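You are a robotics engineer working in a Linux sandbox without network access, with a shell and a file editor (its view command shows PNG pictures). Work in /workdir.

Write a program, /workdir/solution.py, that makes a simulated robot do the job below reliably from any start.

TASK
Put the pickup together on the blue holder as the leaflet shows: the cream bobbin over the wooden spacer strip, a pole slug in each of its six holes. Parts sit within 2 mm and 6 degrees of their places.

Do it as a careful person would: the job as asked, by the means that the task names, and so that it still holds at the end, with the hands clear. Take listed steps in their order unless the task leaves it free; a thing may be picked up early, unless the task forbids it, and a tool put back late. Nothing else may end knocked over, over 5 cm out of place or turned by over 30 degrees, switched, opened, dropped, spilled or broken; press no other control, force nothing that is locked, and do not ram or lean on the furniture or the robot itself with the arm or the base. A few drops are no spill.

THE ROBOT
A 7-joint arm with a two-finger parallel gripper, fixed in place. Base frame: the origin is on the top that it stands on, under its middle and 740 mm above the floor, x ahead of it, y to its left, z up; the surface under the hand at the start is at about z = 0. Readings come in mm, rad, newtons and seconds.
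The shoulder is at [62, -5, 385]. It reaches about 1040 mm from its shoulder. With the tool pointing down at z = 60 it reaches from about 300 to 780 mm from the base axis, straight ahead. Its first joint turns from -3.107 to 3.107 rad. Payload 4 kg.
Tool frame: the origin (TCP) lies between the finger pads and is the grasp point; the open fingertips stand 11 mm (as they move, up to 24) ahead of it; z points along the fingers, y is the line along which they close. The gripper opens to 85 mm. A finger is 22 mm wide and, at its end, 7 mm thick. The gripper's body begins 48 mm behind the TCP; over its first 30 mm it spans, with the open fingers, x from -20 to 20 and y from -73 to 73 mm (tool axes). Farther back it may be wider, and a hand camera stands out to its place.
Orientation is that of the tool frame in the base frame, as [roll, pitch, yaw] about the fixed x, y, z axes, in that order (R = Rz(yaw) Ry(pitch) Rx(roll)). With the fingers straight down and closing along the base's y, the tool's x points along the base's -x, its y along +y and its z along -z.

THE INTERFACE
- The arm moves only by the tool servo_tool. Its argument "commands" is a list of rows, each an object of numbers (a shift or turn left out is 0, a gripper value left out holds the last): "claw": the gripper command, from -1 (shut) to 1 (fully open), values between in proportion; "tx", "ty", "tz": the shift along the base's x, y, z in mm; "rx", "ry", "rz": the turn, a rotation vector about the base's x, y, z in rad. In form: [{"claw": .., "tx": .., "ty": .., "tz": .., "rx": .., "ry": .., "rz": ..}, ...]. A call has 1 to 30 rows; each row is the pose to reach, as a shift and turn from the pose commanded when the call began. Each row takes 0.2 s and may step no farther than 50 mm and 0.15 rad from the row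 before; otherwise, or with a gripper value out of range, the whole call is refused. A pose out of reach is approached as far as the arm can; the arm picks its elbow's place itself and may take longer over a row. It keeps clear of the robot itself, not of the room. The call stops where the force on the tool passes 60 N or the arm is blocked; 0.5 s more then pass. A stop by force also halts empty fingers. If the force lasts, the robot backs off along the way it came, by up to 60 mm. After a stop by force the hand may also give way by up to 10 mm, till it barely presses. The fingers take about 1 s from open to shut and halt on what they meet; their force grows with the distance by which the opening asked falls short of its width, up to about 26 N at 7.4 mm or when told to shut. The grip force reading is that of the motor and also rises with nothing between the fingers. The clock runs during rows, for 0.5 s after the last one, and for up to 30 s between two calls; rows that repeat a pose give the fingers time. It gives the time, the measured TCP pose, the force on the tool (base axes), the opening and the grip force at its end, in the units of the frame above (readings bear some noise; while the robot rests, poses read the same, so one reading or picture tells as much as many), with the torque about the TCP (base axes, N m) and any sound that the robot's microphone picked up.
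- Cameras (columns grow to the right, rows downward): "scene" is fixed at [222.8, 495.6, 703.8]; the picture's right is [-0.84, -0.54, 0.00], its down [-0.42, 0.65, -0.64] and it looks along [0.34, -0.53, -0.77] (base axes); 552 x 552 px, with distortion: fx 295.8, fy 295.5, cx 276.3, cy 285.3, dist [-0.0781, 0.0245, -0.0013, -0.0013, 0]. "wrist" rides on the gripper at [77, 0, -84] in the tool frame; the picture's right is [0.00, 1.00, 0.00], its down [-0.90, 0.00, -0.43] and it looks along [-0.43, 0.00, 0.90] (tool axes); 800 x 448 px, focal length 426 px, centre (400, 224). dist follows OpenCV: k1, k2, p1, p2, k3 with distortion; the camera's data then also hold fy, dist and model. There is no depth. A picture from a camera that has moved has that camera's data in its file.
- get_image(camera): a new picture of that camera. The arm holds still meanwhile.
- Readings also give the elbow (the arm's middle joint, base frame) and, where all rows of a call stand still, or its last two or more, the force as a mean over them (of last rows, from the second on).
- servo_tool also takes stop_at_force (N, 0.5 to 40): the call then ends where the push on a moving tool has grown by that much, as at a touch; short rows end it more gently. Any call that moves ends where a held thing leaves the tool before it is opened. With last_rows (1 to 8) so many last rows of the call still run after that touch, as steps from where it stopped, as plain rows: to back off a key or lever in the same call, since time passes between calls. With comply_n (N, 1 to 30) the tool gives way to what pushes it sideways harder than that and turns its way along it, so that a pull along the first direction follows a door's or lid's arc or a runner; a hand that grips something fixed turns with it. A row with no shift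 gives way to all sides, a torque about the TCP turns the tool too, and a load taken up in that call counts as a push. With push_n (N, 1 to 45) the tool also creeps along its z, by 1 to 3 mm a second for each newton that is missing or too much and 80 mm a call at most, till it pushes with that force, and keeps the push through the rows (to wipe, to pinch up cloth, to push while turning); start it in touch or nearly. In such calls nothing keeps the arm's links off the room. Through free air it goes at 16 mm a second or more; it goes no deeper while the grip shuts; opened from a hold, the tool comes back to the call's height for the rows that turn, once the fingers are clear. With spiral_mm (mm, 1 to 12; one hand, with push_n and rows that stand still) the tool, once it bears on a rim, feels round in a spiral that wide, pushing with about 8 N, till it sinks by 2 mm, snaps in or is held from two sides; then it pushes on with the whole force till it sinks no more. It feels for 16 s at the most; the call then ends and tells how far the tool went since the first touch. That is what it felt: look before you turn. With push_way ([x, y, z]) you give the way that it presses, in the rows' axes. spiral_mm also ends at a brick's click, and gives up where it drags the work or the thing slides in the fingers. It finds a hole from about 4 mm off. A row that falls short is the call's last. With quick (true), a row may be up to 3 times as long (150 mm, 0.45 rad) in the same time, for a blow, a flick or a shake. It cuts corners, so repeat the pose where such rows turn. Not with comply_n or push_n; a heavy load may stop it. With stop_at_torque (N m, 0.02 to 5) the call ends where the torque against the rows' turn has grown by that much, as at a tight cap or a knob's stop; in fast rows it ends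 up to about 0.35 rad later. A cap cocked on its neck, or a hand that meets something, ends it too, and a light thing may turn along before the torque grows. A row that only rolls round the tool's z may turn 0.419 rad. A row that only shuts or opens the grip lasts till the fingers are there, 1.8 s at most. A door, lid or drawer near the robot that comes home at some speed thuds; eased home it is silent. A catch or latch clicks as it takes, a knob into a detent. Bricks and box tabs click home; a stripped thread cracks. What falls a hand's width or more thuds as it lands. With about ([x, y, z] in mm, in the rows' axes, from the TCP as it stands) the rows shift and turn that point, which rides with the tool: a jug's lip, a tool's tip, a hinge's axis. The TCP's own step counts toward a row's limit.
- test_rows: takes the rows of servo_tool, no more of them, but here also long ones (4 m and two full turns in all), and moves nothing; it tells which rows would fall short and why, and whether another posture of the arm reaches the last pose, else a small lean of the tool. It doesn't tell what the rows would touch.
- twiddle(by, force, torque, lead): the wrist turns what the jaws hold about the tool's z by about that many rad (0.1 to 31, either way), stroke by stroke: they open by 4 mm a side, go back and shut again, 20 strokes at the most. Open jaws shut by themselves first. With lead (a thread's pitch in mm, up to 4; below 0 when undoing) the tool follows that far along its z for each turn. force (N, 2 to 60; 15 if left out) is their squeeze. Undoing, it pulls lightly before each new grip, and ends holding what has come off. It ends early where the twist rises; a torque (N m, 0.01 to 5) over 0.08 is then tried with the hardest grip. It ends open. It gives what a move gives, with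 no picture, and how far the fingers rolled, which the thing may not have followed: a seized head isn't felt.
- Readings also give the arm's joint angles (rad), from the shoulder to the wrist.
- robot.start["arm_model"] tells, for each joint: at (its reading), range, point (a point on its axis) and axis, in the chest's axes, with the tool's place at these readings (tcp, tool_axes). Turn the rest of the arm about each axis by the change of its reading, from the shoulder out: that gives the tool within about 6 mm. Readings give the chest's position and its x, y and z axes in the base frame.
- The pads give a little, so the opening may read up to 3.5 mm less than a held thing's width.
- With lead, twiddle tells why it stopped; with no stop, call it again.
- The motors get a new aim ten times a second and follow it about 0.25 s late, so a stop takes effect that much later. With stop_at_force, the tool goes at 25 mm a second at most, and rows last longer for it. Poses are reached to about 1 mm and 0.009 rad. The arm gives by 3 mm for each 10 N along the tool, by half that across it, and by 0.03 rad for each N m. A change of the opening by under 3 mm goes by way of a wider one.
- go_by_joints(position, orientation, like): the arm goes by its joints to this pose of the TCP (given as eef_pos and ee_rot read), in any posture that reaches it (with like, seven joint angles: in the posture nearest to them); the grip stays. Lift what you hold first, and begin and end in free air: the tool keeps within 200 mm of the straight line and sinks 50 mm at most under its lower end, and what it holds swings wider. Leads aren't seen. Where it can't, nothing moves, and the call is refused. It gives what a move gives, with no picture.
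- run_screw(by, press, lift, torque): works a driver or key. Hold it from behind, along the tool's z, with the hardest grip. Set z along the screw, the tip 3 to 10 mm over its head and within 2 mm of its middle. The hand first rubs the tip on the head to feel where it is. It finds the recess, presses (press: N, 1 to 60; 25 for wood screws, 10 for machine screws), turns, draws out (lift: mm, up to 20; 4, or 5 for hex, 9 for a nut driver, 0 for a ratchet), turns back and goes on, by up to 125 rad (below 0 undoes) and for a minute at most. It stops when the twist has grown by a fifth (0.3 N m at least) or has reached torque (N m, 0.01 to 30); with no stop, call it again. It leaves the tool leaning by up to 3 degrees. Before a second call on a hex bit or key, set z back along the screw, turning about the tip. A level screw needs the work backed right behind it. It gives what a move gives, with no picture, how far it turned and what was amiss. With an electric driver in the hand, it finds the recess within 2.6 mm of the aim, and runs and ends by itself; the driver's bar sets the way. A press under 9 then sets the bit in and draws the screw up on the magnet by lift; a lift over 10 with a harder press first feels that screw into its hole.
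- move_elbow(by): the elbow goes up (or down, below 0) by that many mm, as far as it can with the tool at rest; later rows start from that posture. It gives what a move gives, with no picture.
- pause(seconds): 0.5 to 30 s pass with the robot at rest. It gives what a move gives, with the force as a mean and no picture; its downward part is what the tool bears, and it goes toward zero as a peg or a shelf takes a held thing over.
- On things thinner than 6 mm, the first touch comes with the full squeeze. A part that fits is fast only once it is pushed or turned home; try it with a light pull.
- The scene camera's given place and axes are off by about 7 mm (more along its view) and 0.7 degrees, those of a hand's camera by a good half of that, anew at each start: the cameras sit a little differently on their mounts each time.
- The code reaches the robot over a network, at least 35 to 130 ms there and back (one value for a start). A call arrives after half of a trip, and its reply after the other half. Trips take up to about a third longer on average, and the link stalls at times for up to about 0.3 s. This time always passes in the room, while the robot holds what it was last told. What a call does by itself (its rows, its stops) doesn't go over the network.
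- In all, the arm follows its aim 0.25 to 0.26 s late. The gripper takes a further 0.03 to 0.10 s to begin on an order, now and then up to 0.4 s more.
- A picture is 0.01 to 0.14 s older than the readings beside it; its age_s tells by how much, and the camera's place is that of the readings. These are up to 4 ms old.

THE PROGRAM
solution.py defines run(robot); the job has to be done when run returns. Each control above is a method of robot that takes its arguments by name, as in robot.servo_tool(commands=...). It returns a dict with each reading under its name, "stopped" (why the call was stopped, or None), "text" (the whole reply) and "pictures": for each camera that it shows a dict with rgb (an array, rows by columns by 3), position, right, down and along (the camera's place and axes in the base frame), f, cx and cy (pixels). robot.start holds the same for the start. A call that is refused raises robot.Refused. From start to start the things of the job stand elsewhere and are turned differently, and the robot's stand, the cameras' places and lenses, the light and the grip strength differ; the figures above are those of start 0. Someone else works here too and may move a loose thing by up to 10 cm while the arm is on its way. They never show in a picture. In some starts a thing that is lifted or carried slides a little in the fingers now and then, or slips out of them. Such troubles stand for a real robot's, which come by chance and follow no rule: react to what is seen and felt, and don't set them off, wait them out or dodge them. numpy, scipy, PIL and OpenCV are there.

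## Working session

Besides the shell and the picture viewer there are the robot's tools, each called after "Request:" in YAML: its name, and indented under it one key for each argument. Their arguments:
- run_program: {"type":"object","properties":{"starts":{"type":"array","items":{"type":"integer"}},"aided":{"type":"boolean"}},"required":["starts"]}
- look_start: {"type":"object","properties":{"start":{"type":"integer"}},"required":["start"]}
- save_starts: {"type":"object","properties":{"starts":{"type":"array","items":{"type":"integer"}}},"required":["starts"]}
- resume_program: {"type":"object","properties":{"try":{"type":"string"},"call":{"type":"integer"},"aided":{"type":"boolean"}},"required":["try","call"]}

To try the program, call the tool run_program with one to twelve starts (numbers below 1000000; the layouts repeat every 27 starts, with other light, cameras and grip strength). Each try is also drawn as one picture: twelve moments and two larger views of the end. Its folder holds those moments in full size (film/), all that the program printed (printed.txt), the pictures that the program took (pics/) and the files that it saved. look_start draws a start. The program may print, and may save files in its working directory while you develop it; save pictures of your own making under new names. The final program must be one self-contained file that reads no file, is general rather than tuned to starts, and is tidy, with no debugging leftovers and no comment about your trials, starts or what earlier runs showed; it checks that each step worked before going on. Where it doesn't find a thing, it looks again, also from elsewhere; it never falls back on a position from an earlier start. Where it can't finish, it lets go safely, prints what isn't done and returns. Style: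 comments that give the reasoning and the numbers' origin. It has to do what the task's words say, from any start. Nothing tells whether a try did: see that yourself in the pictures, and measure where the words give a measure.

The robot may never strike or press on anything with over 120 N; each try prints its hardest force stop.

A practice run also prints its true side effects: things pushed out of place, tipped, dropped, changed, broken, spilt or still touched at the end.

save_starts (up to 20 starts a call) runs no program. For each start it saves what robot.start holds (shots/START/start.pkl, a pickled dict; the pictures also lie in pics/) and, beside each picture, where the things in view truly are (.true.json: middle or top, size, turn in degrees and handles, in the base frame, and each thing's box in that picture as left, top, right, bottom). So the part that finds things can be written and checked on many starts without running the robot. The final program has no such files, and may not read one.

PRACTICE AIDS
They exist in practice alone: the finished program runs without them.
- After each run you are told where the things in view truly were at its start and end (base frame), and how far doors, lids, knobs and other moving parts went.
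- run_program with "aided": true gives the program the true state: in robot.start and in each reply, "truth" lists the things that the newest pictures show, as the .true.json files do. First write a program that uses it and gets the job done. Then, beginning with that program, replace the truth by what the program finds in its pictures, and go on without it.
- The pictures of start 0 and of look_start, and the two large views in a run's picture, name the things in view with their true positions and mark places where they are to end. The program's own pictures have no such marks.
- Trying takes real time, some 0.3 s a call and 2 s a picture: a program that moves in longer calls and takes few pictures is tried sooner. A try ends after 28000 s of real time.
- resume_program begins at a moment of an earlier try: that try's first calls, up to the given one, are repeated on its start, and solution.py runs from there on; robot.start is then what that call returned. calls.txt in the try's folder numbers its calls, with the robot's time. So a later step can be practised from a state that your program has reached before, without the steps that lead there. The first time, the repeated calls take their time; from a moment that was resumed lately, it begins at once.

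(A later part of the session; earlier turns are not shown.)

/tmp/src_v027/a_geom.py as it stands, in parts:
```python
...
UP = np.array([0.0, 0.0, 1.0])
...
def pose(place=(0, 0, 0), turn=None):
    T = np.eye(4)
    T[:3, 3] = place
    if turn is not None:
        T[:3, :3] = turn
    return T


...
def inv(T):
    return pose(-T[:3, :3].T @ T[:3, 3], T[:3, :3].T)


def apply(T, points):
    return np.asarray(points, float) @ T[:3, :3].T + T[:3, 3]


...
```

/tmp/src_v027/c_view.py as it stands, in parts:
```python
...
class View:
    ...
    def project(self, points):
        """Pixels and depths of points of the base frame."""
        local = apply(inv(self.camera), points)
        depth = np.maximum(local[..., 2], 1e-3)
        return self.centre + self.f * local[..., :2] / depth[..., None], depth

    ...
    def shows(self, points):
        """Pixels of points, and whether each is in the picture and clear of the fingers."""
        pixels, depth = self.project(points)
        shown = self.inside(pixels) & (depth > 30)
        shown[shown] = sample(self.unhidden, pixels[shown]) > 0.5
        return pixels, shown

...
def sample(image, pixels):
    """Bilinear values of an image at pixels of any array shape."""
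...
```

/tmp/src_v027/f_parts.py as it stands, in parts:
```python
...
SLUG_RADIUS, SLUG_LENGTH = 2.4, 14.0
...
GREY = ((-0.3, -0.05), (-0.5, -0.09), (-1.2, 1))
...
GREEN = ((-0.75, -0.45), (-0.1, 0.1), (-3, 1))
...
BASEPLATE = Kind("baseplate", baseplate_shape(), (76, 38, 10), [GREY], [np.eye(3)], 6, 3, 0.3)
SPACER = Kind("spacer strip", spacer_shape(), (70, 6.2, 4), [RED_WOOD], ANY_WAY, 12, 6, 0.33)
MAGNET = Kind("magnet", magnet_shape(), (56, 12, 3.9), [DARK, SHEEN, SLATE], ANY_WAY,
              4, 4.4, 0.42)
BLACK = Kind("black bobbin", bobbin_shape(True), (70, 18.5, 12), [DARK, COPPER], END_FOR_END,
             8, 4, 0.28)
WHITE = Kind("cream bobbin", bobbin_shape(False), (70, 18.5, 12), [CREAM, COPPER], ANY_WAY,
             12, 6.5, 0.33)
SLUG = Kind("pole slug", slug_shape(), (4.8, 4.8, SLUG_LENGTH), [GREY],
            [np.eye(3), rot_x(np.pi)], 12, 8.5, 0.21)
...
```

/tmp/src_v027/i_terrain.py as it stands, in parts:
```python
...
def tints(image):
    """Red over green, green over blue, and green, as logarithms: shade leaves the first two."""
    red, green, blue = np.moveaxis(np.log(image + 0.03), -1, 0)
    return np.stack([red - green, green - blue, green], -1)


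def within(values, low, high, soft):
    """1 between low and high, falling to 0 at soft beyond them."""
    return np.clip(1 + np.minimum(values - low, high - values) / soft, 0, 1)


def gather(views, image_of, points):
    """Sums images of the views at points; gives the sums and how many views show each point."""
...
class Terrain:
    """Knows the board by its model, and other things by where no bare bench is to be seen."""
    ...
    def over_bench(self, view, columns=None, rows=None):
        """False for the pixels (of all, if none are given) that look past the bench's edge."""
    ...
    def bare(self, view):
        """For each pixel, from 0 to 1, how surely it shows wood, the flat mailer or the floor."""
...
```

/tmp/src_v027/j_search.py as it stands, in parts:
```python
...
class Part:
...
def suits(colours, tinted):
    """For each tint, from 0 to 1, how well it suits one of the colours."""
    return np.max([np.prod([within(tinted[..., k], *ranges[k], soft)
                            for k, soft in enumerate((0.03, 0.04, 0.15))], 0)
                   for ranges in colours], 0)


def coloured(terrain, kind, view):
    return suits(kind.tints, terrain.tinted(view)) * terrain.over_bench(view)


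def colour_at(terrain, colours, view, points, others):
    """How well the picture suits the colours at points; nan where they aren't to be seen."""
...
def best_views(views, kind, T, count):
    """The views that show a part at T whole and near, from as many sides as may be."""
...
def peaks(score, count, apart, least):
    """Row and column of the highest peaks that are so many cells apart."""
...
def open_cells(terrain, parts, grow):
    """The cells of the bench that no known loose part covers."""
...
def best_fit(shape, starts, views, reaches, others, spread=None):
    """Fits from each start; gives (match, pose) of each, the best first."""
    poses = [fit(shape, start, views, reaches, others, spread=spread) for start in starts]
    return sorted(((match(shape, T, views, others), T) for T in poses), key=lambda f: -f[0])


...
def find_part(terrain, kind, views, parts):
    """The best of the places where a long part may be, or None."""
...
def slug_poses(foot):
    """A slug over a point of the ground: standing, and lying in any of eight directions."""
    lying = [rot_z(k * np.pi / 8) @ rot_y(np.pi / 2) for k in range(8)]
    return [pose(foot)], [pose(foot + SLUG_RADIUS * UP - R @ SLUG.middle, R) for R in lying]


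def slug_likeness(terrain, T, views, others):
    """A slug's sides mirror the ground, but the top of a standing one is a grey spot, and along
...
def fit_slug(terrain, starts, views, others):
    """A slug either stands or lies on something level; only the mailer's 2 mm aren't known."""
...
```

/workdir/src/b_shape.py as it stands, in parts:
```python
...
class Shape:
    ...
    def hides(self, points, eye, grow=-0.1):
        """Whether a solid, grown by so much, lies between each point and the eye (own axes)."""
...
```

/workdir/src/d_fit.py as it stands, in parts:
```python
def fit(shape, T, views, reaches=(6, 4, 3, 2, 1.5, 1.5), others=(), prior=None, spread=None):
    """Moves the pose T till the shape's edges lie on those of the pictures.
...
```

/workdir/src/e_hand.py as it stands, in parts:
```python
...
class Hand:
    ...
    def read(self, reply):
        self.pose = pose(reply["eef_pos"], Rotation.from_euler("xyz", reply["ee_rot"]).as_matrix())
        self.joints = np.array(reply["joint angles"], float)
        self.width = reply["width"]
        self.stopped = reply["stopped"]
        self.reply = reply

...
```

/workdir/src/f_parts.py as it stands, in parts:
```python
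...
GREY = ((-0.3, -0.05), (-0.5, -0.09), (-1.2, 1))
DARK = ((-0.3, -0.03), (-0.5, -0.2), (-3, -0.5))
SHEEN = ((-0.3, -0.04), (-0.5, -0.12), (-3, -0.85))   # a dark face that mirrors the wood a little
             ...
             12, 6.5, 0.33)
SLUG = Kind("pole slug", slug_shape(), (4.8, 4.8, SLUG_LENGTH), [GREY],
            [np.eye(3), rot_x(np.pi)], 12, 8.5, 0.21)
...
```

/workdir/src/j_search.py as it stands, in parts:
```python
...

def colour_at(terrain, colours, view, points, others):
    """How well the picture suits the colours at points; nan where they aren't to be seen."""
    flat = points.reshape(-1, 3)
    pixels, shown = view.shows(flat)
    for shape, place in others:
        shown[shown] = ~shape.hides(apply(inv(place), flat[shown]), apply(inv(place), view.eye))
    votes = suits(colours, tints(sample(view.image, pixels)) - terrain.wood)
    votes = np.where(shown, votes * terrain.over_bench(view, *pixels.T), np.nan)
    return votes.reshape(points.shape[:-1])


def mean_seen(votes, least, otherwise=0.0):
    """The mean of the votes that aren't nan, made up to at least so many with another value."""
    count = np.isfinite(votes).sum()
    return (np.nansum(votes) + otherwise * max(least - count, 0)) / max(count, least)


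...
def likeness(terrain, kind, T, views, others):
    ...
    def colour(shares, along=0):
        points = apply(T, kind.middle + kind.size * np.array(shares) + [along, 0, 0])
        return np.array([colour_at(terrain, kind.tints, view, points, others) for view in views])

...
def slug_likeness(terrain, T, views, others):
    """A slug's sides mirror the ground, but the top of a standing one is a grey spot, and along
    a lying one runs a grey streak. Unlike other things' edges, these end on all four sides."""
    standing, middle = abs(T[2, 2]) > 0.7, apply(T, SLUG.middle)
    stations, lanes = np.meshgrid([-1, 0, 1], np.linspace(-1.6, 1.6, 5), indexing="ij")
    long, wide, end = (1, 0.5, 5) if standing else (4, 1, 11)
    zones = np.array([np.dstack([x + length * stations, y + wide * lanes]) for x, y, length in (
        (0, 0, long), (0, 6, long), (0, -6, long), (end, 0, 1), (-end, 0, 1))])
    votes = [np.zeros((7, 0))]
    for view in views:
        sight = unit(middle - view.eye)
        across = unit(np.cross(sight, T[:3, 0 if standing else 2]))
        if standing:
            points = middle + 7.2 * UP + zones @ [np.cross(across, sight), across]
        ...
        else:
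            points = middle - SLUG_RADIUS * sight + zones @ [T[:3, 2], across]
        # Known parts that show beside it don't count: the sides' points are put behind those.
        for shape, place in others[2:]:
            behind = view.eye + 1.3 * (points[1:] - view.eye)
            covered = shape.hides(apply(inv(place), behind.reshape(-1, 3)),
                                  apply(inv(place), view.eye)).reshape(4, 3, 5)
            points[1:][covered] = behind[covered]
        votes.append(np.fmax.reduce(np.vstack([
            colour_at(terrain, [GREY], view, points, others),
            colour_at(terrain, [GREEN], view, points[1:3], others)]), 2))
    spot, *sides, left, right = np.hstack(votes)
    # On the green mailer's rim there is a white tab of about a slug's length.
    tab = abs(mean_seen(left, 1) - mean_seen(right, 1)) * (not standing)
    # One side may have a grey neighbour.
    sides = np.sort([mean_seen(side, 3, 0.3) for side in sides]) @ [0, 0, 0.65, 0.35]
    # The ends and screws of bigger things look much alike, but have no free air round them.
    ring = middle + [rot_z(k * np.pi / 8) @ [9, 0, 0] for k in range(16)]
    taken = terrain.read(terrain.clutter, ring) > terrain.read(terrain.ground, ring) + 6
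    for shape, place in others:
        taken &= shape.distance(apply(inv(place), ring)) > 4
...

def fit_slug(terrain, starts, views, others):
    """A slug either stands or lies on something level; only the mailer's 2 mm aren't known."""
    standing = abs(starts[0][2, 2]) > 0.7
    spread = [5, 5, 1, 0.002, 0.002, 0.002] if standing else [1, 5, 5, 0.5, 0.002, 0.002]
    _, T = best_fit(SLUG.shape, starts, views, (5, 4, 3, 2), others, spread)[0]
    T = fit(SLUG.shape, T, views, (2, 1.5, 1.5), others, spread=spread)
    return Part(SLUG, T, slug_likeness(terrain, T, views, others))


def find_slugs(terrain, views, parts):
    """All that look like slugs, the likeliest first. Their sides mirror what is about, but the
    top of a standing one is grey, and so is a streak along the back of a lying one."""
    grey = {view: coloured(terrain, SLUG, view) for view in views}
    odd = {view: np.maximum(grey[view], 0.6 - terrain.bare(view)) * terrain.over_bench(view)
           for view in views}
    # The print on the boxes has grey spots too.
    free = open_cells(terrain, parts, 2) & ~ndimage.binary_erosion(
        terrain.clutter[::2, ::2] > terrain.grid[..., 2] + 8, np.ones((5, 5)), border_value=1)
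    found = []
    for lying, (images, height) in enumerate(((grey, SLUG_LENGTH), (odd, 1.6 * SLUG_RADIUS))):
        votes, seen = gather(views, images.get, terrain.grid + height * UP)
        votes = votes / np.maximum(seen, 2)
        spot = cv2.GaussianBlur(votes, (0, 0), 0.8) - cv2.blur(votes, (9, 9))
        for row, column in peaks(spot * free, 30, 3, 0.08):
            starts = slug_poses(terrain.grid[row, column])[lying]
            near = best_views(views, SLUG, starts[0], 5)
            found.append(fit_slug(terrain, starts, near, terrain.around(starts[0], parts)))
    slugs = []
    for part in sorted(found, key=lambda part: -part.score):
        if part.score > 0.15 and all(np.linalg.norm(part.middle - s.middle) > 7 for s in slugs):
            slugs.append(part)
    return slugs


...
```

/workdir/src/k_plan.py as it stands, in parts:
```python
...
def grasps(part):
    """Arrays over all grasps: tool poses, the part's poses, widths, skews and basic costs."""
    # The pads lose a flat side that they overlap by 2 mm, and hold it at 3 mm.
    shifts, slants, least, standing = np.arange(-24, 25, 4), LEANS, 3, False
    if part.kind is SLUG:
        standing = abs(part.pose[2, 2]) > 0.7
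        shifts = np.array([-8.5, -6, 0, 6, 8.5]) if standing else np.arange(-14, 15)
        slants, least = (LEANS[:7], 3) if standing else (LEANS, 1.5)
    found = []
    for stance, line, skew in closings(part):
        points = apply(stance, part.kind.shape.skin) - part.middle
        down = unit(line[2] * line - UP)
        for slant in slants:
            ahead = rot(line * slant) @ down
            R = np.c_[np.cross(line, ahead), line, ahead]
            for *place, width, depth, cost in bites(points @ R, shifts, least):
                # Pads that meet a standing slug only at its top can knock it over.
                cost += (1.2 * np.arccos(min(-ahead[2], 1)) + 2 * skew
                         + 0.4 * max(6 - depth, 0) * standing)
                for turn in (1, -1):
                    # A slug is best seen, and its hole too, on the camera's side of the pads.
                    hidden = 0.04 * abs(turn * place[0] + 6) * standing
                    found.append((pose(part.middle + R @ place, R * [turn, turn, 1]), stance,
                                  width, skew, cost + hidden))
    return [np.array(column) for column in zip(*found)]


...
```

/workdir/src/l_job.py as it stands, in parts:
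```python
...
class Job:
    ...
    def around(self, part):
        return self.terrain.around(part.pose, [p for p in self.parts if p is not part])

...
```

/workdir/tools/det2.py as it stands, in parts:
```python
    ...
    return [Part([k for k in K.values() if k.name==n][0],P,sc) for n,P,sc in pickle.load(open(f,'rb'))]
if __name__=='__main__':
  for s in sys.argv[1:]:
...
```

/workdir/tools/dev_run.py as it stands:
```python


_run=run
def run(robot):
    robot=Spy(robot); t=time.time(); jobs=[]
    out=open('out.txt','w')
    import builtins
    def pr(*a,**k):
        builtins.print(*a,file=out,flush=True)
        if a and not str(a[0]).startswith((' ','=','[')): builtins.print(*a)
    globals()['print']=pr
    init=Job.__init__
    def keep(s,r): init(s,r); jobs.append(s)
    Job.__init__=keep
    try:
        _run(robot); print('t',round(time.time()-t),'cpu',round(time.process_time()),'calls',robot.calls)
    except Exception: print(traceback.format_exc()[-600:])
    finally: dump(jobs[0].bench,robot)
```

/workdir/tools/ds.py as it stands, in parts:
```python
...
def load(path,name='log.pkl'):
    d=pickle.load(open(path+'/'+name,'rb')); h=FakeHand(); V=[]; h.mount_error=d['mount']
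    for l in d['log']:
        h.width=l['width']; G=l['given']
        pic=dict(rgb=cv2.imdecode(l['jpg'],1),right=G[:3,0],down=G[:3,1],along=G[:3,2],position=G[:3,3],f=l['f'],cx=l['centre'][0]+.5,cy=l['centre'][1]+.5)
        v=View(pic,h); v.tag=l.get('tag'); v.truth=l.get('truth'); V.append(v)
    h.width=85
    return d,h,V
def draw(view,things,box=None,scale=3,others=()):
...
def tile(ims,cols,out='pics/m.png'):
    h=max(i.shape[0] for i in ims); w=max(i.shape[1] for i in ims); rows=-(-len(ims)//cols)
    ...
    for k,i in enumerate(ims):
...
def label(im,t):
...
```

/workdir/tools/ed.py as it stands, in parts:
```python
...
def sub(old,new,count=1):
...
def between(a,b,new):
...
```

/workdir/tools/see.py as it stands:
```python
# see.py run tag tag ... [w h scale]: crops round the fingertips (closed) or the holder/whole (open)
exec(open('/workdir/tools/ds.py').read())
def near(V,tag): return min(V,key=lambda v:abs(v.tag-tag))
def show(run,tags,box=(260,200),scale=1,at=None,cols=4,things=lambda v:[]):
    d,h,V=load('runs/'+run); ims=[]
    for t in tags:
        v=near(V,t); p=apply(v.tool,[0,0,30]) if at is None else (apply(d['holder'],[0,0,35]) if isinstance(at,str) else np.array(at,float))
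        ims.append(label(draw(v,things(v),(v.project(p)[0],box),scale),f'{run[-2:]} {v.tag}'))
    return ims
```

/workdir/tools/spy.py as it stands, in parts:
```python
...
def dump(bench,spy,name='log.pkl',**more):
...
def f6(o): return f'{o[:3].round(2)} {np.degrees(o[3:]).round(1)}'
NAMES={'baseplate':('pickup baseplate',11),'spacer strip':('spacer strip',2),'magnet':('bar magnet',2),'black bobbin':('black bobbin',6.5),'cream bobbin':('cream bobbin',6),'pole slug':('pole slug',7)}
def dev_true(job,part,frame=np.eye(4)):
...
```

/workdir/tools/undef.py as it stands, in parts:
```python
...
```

```bash
cd /workdir; cat > /tmp/cands.py <<'E'
# collects slug candidates (far and close) with labels; keeps small crops so features can be tried quickly
exec(open('/workdir/tools/see.py').read())
import re
def all_true(V):
    out=[]
    for v in V:
        for t in v.truth or []:
            if t['name']=='pole slug' and all(np.linalg.norm(np.subtract(t['centre'],o['centre']))>2 for o in out): out.append(t)
    return out
def long_parts(V):
    parts=[]
    for name,kind in (('pickup baseplate',BASEPLATE),('black bobbin',BLACK),('cream bobbin',WHITE),('spacer strip',SPACER),('bar magnet',MAGNET)):
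        pass
def cands(ter,views,parts,count=50):
    grey = {view: coloured(ter, SLUG, view) for view in views}
    odd = {view: np.maximum(grey[view], 0.6 - ter.bare(view)) * ter.over_bench(view) for view in views}
    tall=ter.clutter[::2, ::2] > ter.grid[..., 2] + 6
    free = open_cells(ter, parts, 2) & ~ndimage.binary_erosion(ter.clutter[::2, ::2] > ter.grid[..., 2] + 8, np.ones((5, 5)), border_value=1)
    free=free*(1-cv2.blur(tall.astype(np.float32),(11,11)))
    for lying, (images, height) in enumerate(((grey, SLUG_LENGTH), (odd, 1.6 * SLUG_RADIUS))):
        votes, seen = gather(views, images.get, ter.grid + height * UP)
        votes = votes / np.maximum(seen, 2)
        spot = cv2.GaussianBlur(votes, (0, 0), 0.8) - cv2.blur(votes, (9, 9))
        for rank,(row, column) in enumerate(peaks(spot * free, count, 3, 0.05)):
            yield lying,rank,ter.grid[row,column]
if __name__=='__main__':
  for run in sys.argv[1:]:
    d,h,V=load(run); H=d['holder']; ks=[i for i,v in enumerate(V[:20]) if v.width<1]; k=ks[-1]
    views=V[ks[0]-6:k+19]; ter=Terrain(H,views); parts=[]
    for kind in (BASEPLATE, BLACK, WHITE, SPACER, MAGNET):
        p=find_part(ter,kind,views,parts)
        if p: parts.append(p)
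    TT=all_true(V[:k+19]); C=[]
    for lying,rank,foot in cands(ter,views,parts):
        starts=slug_poses(foot)[lying]; near=best_views(views,SLUG,starts[0],5)
        p=fit_slug(ter,starts,near,ter.around(starts[0],parts))
        C.append((lying,rank,p.pose,p.score,[V.index(v) for v in near]))
    pickle.dump(dict(C=C,TT=TT,parts=[(p.kind.name,p.pose) for p in parts],span=(ks[0]-6,k+19)),open(f'/tmp/c_{run[5:]}.pkl','wb'))
    line=[]
    for t in TT:
        m=[c for c in C if np.linalg.norm(apply(c[2],SLUG.middle)-t['centre'])<6 and c[0]==(t['tilt']>45 and t['tilt']<135)]
        line.append(('L' if 45<t['tilt']<135 else '')+(f'{m[0][1]}:{max(c[3] for c in m):.2f}' if m else 'MISS'))
    F=sorted([c[3] for c in C if all(np.linalg.norm(apply(c[2],SLUG.middle)-t['centre'])>10 for t in TT)])[::-1]
    print(run[5:],line,'false',np.round(F[:3],2),flush=True)
E
R=$(ls -d runs/029* runs/027_start{1,19,22,3,5,8,9,4} runs/025_start{0,21,23,26,6,11}); echo $R | xargs -n 12 -P 2 env OMP_NUM_THREADS=1 OPENBLAS_NUM_THREADS=1 python3 /tmp/cands.py
```

```text
025_start0 ['10:0.43', '5:0.50', '2:0.58', '4:0.63', '1:0.52', '0:0.66'] false [0.15 0.15 0.15]
027_start8 ['2:0.57', '0:0.53', '3:0.55', '5:0.49', '1:0.53', '4:0.52'] false [0.16 0.1  0.08]
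027_start9 ['6:0.67', '7:0.67', '1:0.64', '8:0.59', '3:0.69', '0:0.65'] false [0.15 0.15 0.13]
025_start11 ['3:0.39', '20:0.30', '6:0.34', 'L4:0.30', '4:0.24', '0:0.36'] false [0.13 0.08 0.07]
029_start10 ['4:0.58', '1:0.56', '7:0.43', '0:0.56', '2:0.56', '3:0.51'] false [0.24 0.12 0.12]
025_start21 ['0:0.62', 'L2:0.46', '4:0.49', '2:0.58', '1:0.60', '6:0.42'] false [0.27 0.19 0.15]
025_start23 ['16:0.20', '2:0.62', 'L0:0.46', '4:0.48', '0:0.58', '1:0.61'] false [0.15 0.13 0.12]
029_start11 ['8:0.40', '47:0.28', '14:0.31', 'L4:0.25', '1:0.22', '3:0.28'] false [0.12 0.08 0.07]
025_start26 ['2:0.53', '3:0.29', '0:0.54', 'LMISS', 'L0:0.14', '1:0.50'] false [0.12 0.11 0.11]
029_start12 ['0:0.50', '2:0.63', 'L0:0.73', '3:0.60', '6:0.54', '1:0.53'] false [0.15 0.12 0.12]
025_start6 ['1:0.44', '2:0.47', '0:0.51', '3:0.44', '4:0.40', '5:0.48'] false [0.21 0.13 0.1 ]
029_start13 ['4:0.62', '1:0.65', '2:0.68', '3:0.69', '0:0.66', '6:0.55'] false [0.17 0.13 0.1 ]
029_start14 ['3:0.65', '0:0.73', '5:0.59', '1:0.74', '2:0.64', '4:0.67'] false [0.13 0.13 0.12]
027_start1 ['5:0.49', '3:0.55', '0:0.57', '10:0.43', '6:0.44', '4:0.44'] false [0.18 0.08 0.08]
029_start15 ['0:0.69', '3:0.41', '1:0.65', '8:0.59', '2:0.48', '7:0.42'] false [0.13 0.12 0.12]
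027_start19 ['0:0.73', '3:0.45', '7:0.44', '1:0.23', '2:0.43', '6:0.54'] false [0.14 0.14 0.1 ]
029_start2 ['8:0.44', '1:0.47', '4:0.46', '14:0.27', '0:0.44', '6:0.36'] false [0.25 0.13 0.09]
027_start22 ['5:0.69', '1:0.68', '6:0.55', '4:0.46', '0:0.73', '2:0.50'] false [0.14 0.13 0.12]
029_start4 ['1:0.30', 'L16:0.18', '0:0.59', '2:0.37', '6:0.26', '29:0.34'] false [0.14 0.11 0.09]
027_start3 ['0:0.58', '1:0.61', '5:0.34', '2:0.57', '4:0.47', '3:0.51'] false [0.25 0.12 0.11]
027_start4 ['1:0.41', 'L23:0.20', '0:0.64', '8:0.34', '2:0.39', '9:0.32'] false [0.12 0.08 0.07]
029_start7 ['3:0.51', '2:0.50', '0:0.41', '4:0.34', '1:0.48', '7:0.37'] false [0.09 0.08 0.08]
027_start5 ['5:0.52', '3:0.53', '1:0.49', '0:0.49', '4:0.41', '2:0.52'] false [0.17 0.12 0.1 ]
```

```bash
cd /workdir; cat > /tmp/feat.py <<'E'
exec(open('/workdir/tools/see.py').read())
import glob
KIND={k.name:k for k in (BASEPLATE, BLACK, WHITE, SPACER, MAGNET)}
rows=[]
for f in sorted(glob.glob('/tmp/c_0*.pkl')):
    run=f[7:-4]; D=pickle.load(open(f,'rb')); d,h,V=load('runs/'+run); a,b=D['span']; ter=Terrain(d['holder'],V[a:b]); parts=[Part(KIND[n],T,1) for n,T in D['parts']]
    for t in D['TT']:
        ly=45<t['tilt']<135; c=np.array(t['centre'],float)
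        m=[x for x in D['C'] if np.linalg.norm(apply(x[2],SLUG.middle)-c)<6 and x[0]==ly]; x=max(m,key=lambda x:x[3]) if m else None
        if not m or x[3]<0.245:
            near=best_views(V[a:b],SLUG,pose(c-[0,0,7]),5); rows.append((0,[label(draw(v,[(SLUG.shape,x[2])] if m and i==1 else [],(v.project(c)[0],(44,44)),2),f'T{run[-2:]}' if i==0 else '') for i,v in enumerate(near[:4])]))
    for x in D['C']:
        c=apply(x[2],SLUG.middle)
        if x[3]>0.165 and all(np.linalg.norm(c-t['centre'])>10 for t in D['TT']):
            rows.append((1,[label(draw(V[k],[(SLUG.shape,x[2])] if i==1 else [],(V[k].project(c)[0],(44,44)),2),f'F{run[-2:]} {x[3]:.2f}' if i==0 else '') for i,k in enumerate((x[4]*4)[:4])]))
tile([im for _,r in sorted(rows,key=lambda r:r[0]) for im in r],12)
E
python3 /tmp/feat.py
```

```text
(no output)
```

View /workdir/pics/m.png

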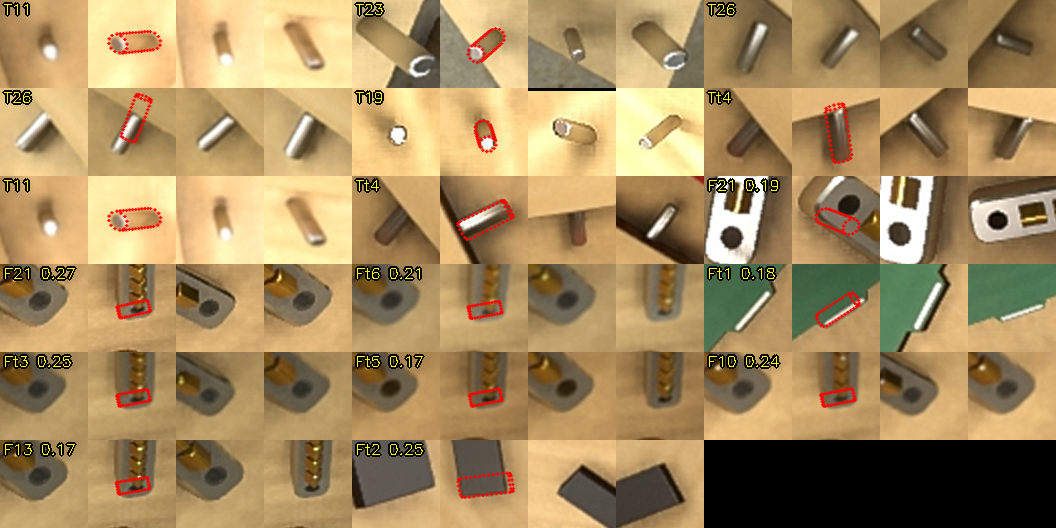

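```bash
cd /workdir; cat > /tmp/e.py <<'E'
exec(open('/workdir/tools/ed.py').read())
between('def colour_at(','def mean_seen','''def tints_at(terrain, view, points, others):
    """The picture's tints at points, less the wood's; nan where they aren't to be seen."""
    flat = points.reshape(-1, 3)
    pixels, shown = view.shows(flat)
    for shape, place in others:
        shown[shown] = ~shape.hides(apply(inv(place), flat[shown]), apply(inv(place), view.eye))
    tinted = tints(sample(view.image, pixels)) - terrain.wood
    # The floor is grey too; it counts as wood.
    tinted *= terrain.over_bench(view, *pixels.T)[:, None]
    return np.where(shown[:, None], tinted, np.nan).reshape(points.shape)


''')
sub('np.array([colour_at(terrain, kind.tints, view, points, others) for view in views])','np.array([suits(kind.tints, tints_at(terrain, view, points, others))\n                         for view in views])')
between('        votes.append(np.fmax.reduce(np.vstack([','    # On the green mailer','''        tinted = tints_at(terrain, view, points, others)
        vote = np.fmax.reduce(suits(SLUG.tints, tinted), 2)
        if not standing:
            # Where there is no streak, it is a third darker than the ground on both sides.
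            light = np.fmin.reduce(tinted[..., 2], 2)
            darker = within(light - np.fmin.reduce(light[1:3].mean(1)), -np.inf, -0.4, 0.2)
            vote[[0, 3, 4]] = np.fmax(vote, 0.8 * darker)[[0, 3, 4]]
        votes.append(np.vstack([vote, np.fmax.reduce(suits([GREEN], tinted[1:3]), 2)]))
    spot, *sides, left, right = np.hstack(votes)
''')
sub("long, wide, end = (1, 0.5, 5) if standing else (4, 1, 11)","long, wide, end = (1, 0.5, 5) if standing else (5, 1, 10.5)")
between('def fit_slug(','def find_slugs','''def fit_slug(terrain, starts, views, others):
    """A slug either stands or lies on something level; only the mailer's 2 mm aren't known."""
    standing = abs(starts[0][2, 2]) > 0.7
    spread = [5, 5, 1, 0.002, 0.002, 0.002] if standing else [1, 5, 5, 0.5, 0.002, 0.002]
    _, T = best_fit(SLUG.shape, starts, views, (5, 4, 3, 2), others, spread)[0]
    # The ends of a lying one are too short to draw the fit to them from afar.
    poses = [fit(SLUG.shape, T @ pose(along * UP), views, (3, 2, 1.5, 1.5)[standing:], others,
                 spread=spread) for along in ((0,) if standing else (0, 3, -3, 6, -6))]
    return max((Part(SLUG, T, slug_likeness(terrain, T, views, others)) for T in poses),
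               key=lambda part: part.score)


''')
between('    # The print on the boxes has grey spots too.','    found = []\n    for lying','''    # The print on the boxes has grey spots too, and so have the guitar's metal parts.
    tall = terrain.clutter[::2, ::2] > terrain.grid[..., 2] + 6
    free = open_cells(terrain, parts, 2) * (1 - cv2.blur(tall.astype(np.float32), (11, 11)))
''')
sub("peaks(spot * free, 30, 3, 0.08)","peaks(spot * free, 50, 3, 0.05)")
sub('SLUG_LENGTH), [GREY],','SLUG_LENGTH), [GREY, PALE],')
sub('DARK = ((','PALE = ((-0.3, -0.01), (-0.5, -0.15), (-0.6, 1))        # a small grey spot, blurred with wood\nDARK = ((')
E
python3 /tmp/e.py; sed -i 's/    free = open_cells(ter, parts, 2) & .*/    free = open_cells(ter, parts, 2)/' /tmp/cands.py
R=$(ls -d runs/029* runs/027_start{1,19,22,3,5,8,9,4} runs/025_start{0,21,23,26,6,11}); time (echo $R | xargs -n 12 -P 2 env OMP_NUM_THREADS=1 OPENBLAS_NUM_THREADS=1 python3 /tmp/cands.py | sort)
```

```text
Traceback (most recent call last):
  File "/tmp/cands.py", line 36, in <module>
    p=fit_slug(ter,starts,near,ter.around(starts[0],parts))
  File "<string>", line 1452, in fit_slug
TypeError: slice indices must be integers or None or have an __index__ method
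Traceback (most recent call last):
  File "/tmp/cands.py", line 36, in <module>
    p=fit_slug(ter,starts,near,ter.around(starts[0],parts))
  File "<string>", line 1452, in fit_slug
TypeError: slice indices must be integers or None or have an __index__ method

real	0m37.647s
user	1m1.641s
sys	0m1.098s
```

```bash
cd /workdir; sed -i 's/(3, 2, 1.5, 1.5)\[standing:\], others,/(3, 2, 1.5, 1.5), others,/' src/j_search.py
R=$(ls -d runs/029* runs/027_start{1,19,22,3,5,8,9,4} runs/025_start{0,21,23,26,6,11}); time (echo $R | xargs -n 12 -P 2 env OMP_NUM_THREADS=1 OPENBLAS_NUM_THREADS=1 python3 /tmp/cands.py | sort | tr -d "'")
```

```text
025_start0 [10:0.45, 5:0.51, 2:0.58, 4:0.62, 1:0.52, 0:0.66] false [0.15 0.15 0.14]
025_start11 [2:0.39, 5:0.32, 1:0.38, L3:0.42, 3:0.28, 0:0.41] false [0.15 0.13 0.13]
025_start21 [0:0.62, L2:0.57, 4:0.50, 2:0.58, 1:0.60, 6:0.42] false [0.29 0.19 0.17]
025_start23 [15:0.27, 2:0.67, L0:0.41, 3:0.58, 0:0.72, 1:0.61] false [0.19 0.15 0.15]
025_start26 [1:0.53, 3:0.29, 0:0.54, L0:0.41, L1:0.32, 2:0.50] false [0.14 0.13 0.11]
025_start6 [1:0.44, 2:0.48, 0:0.51, 3:0.45, 4:0.40, 5:0.48] false [0.2  0.16 0.13]
027_start1 [5:0.51, 2:0.55, 0:0.58, 9:0.47, 6:0.43, 4:0.43] false [0.13 0.12 0.12]
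027_start19 [0:0.73, 3:0.45, 6:0.44, 1:0.32, 2:0.46, 7:0.53] false [0.2  0.2  0.14]
027_start22 [5:0.69, 1:0.67, 6:0.55, 4:0.45, 0:0.73, 2:0.53] false [0.28 0.21 0.18]
027_start3 [0:0.58, 1:0.61, 5:0.34, 2:0.57, 4:0.50, 3:0.56] false [0.18 0.18 0.13]
027_start4 [1:0.54, L23:0.35, 0:0.64, 8:0.36, 2:0.49, 9:0.30] false [0.17 0.09 0.08]
027_start5 [5:0.52, 3:0.52, 1:0.49, 0:0.54, 4:0.42, 2:0.52] false [0.18 0.17 0.15]
027_start8 [2:0.57, 0:0.55, 4:0.56, 5:0.51, 1:0.54, 3:0.57] false [0.19 0.18 0.17]
027_start9 [6:0.67, 7:0.67, 1:0.63, 8:0.60, 3:0.69, 0:0.65] false [0.19 0.19 0.16]
029_start10 [4:0.58, 1:0.56, 5:0.43, 0:0.55, 2:0.56, 3:0.52] false [0.18 0.15 0.13]
029_start11 [1:0.42, 6:0.36, 2:0.39, L2:0.40, 0:0.28, 3:0.34] false [0.16 0.12 0.11]
029_start12 [0:0.50, 2:0.63, L0:0.72, 3:0.60, 6:0.56, 1:0.52] false [0.19 0.18 0.14]
029_start13 [5:0.62, 1:0.65, 2:0.68, 3:0.71, 0:0.66, 4:0.62] false [0.21 0.16 0.13]
029_start14 [3:0.65, 0:0.73, 5:0.59, 1:0.74, 2:0.64, 4:0.67] false [0.17 0.16 0.14]
029_start15 [0:0.69, 3:0.42, 1:0.65, 6:0.59, 2:0.48, 8:0.42] false [0.19 0.15 0.14]
029_start2 [8:0.44, 1:0.47, 4:0.46, 14:0.27, 0:0.44, 6:0.36] false [0.22 0.18 0.17]
029_start4 [1:0.39, L16:0.38, 0:0.59, 2:0.54, 5:0.26, 23:0.36] false [0.17 0.17 0.15]
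029_start7 [3:0.51, 2:0.51, 0:0.43, 4:0.33, 1:0.48, 7:0.37] false [0.22 0.12 0.1 ]
real	7m31.637s
user	14m30.890s
sys	0m2.122s
```

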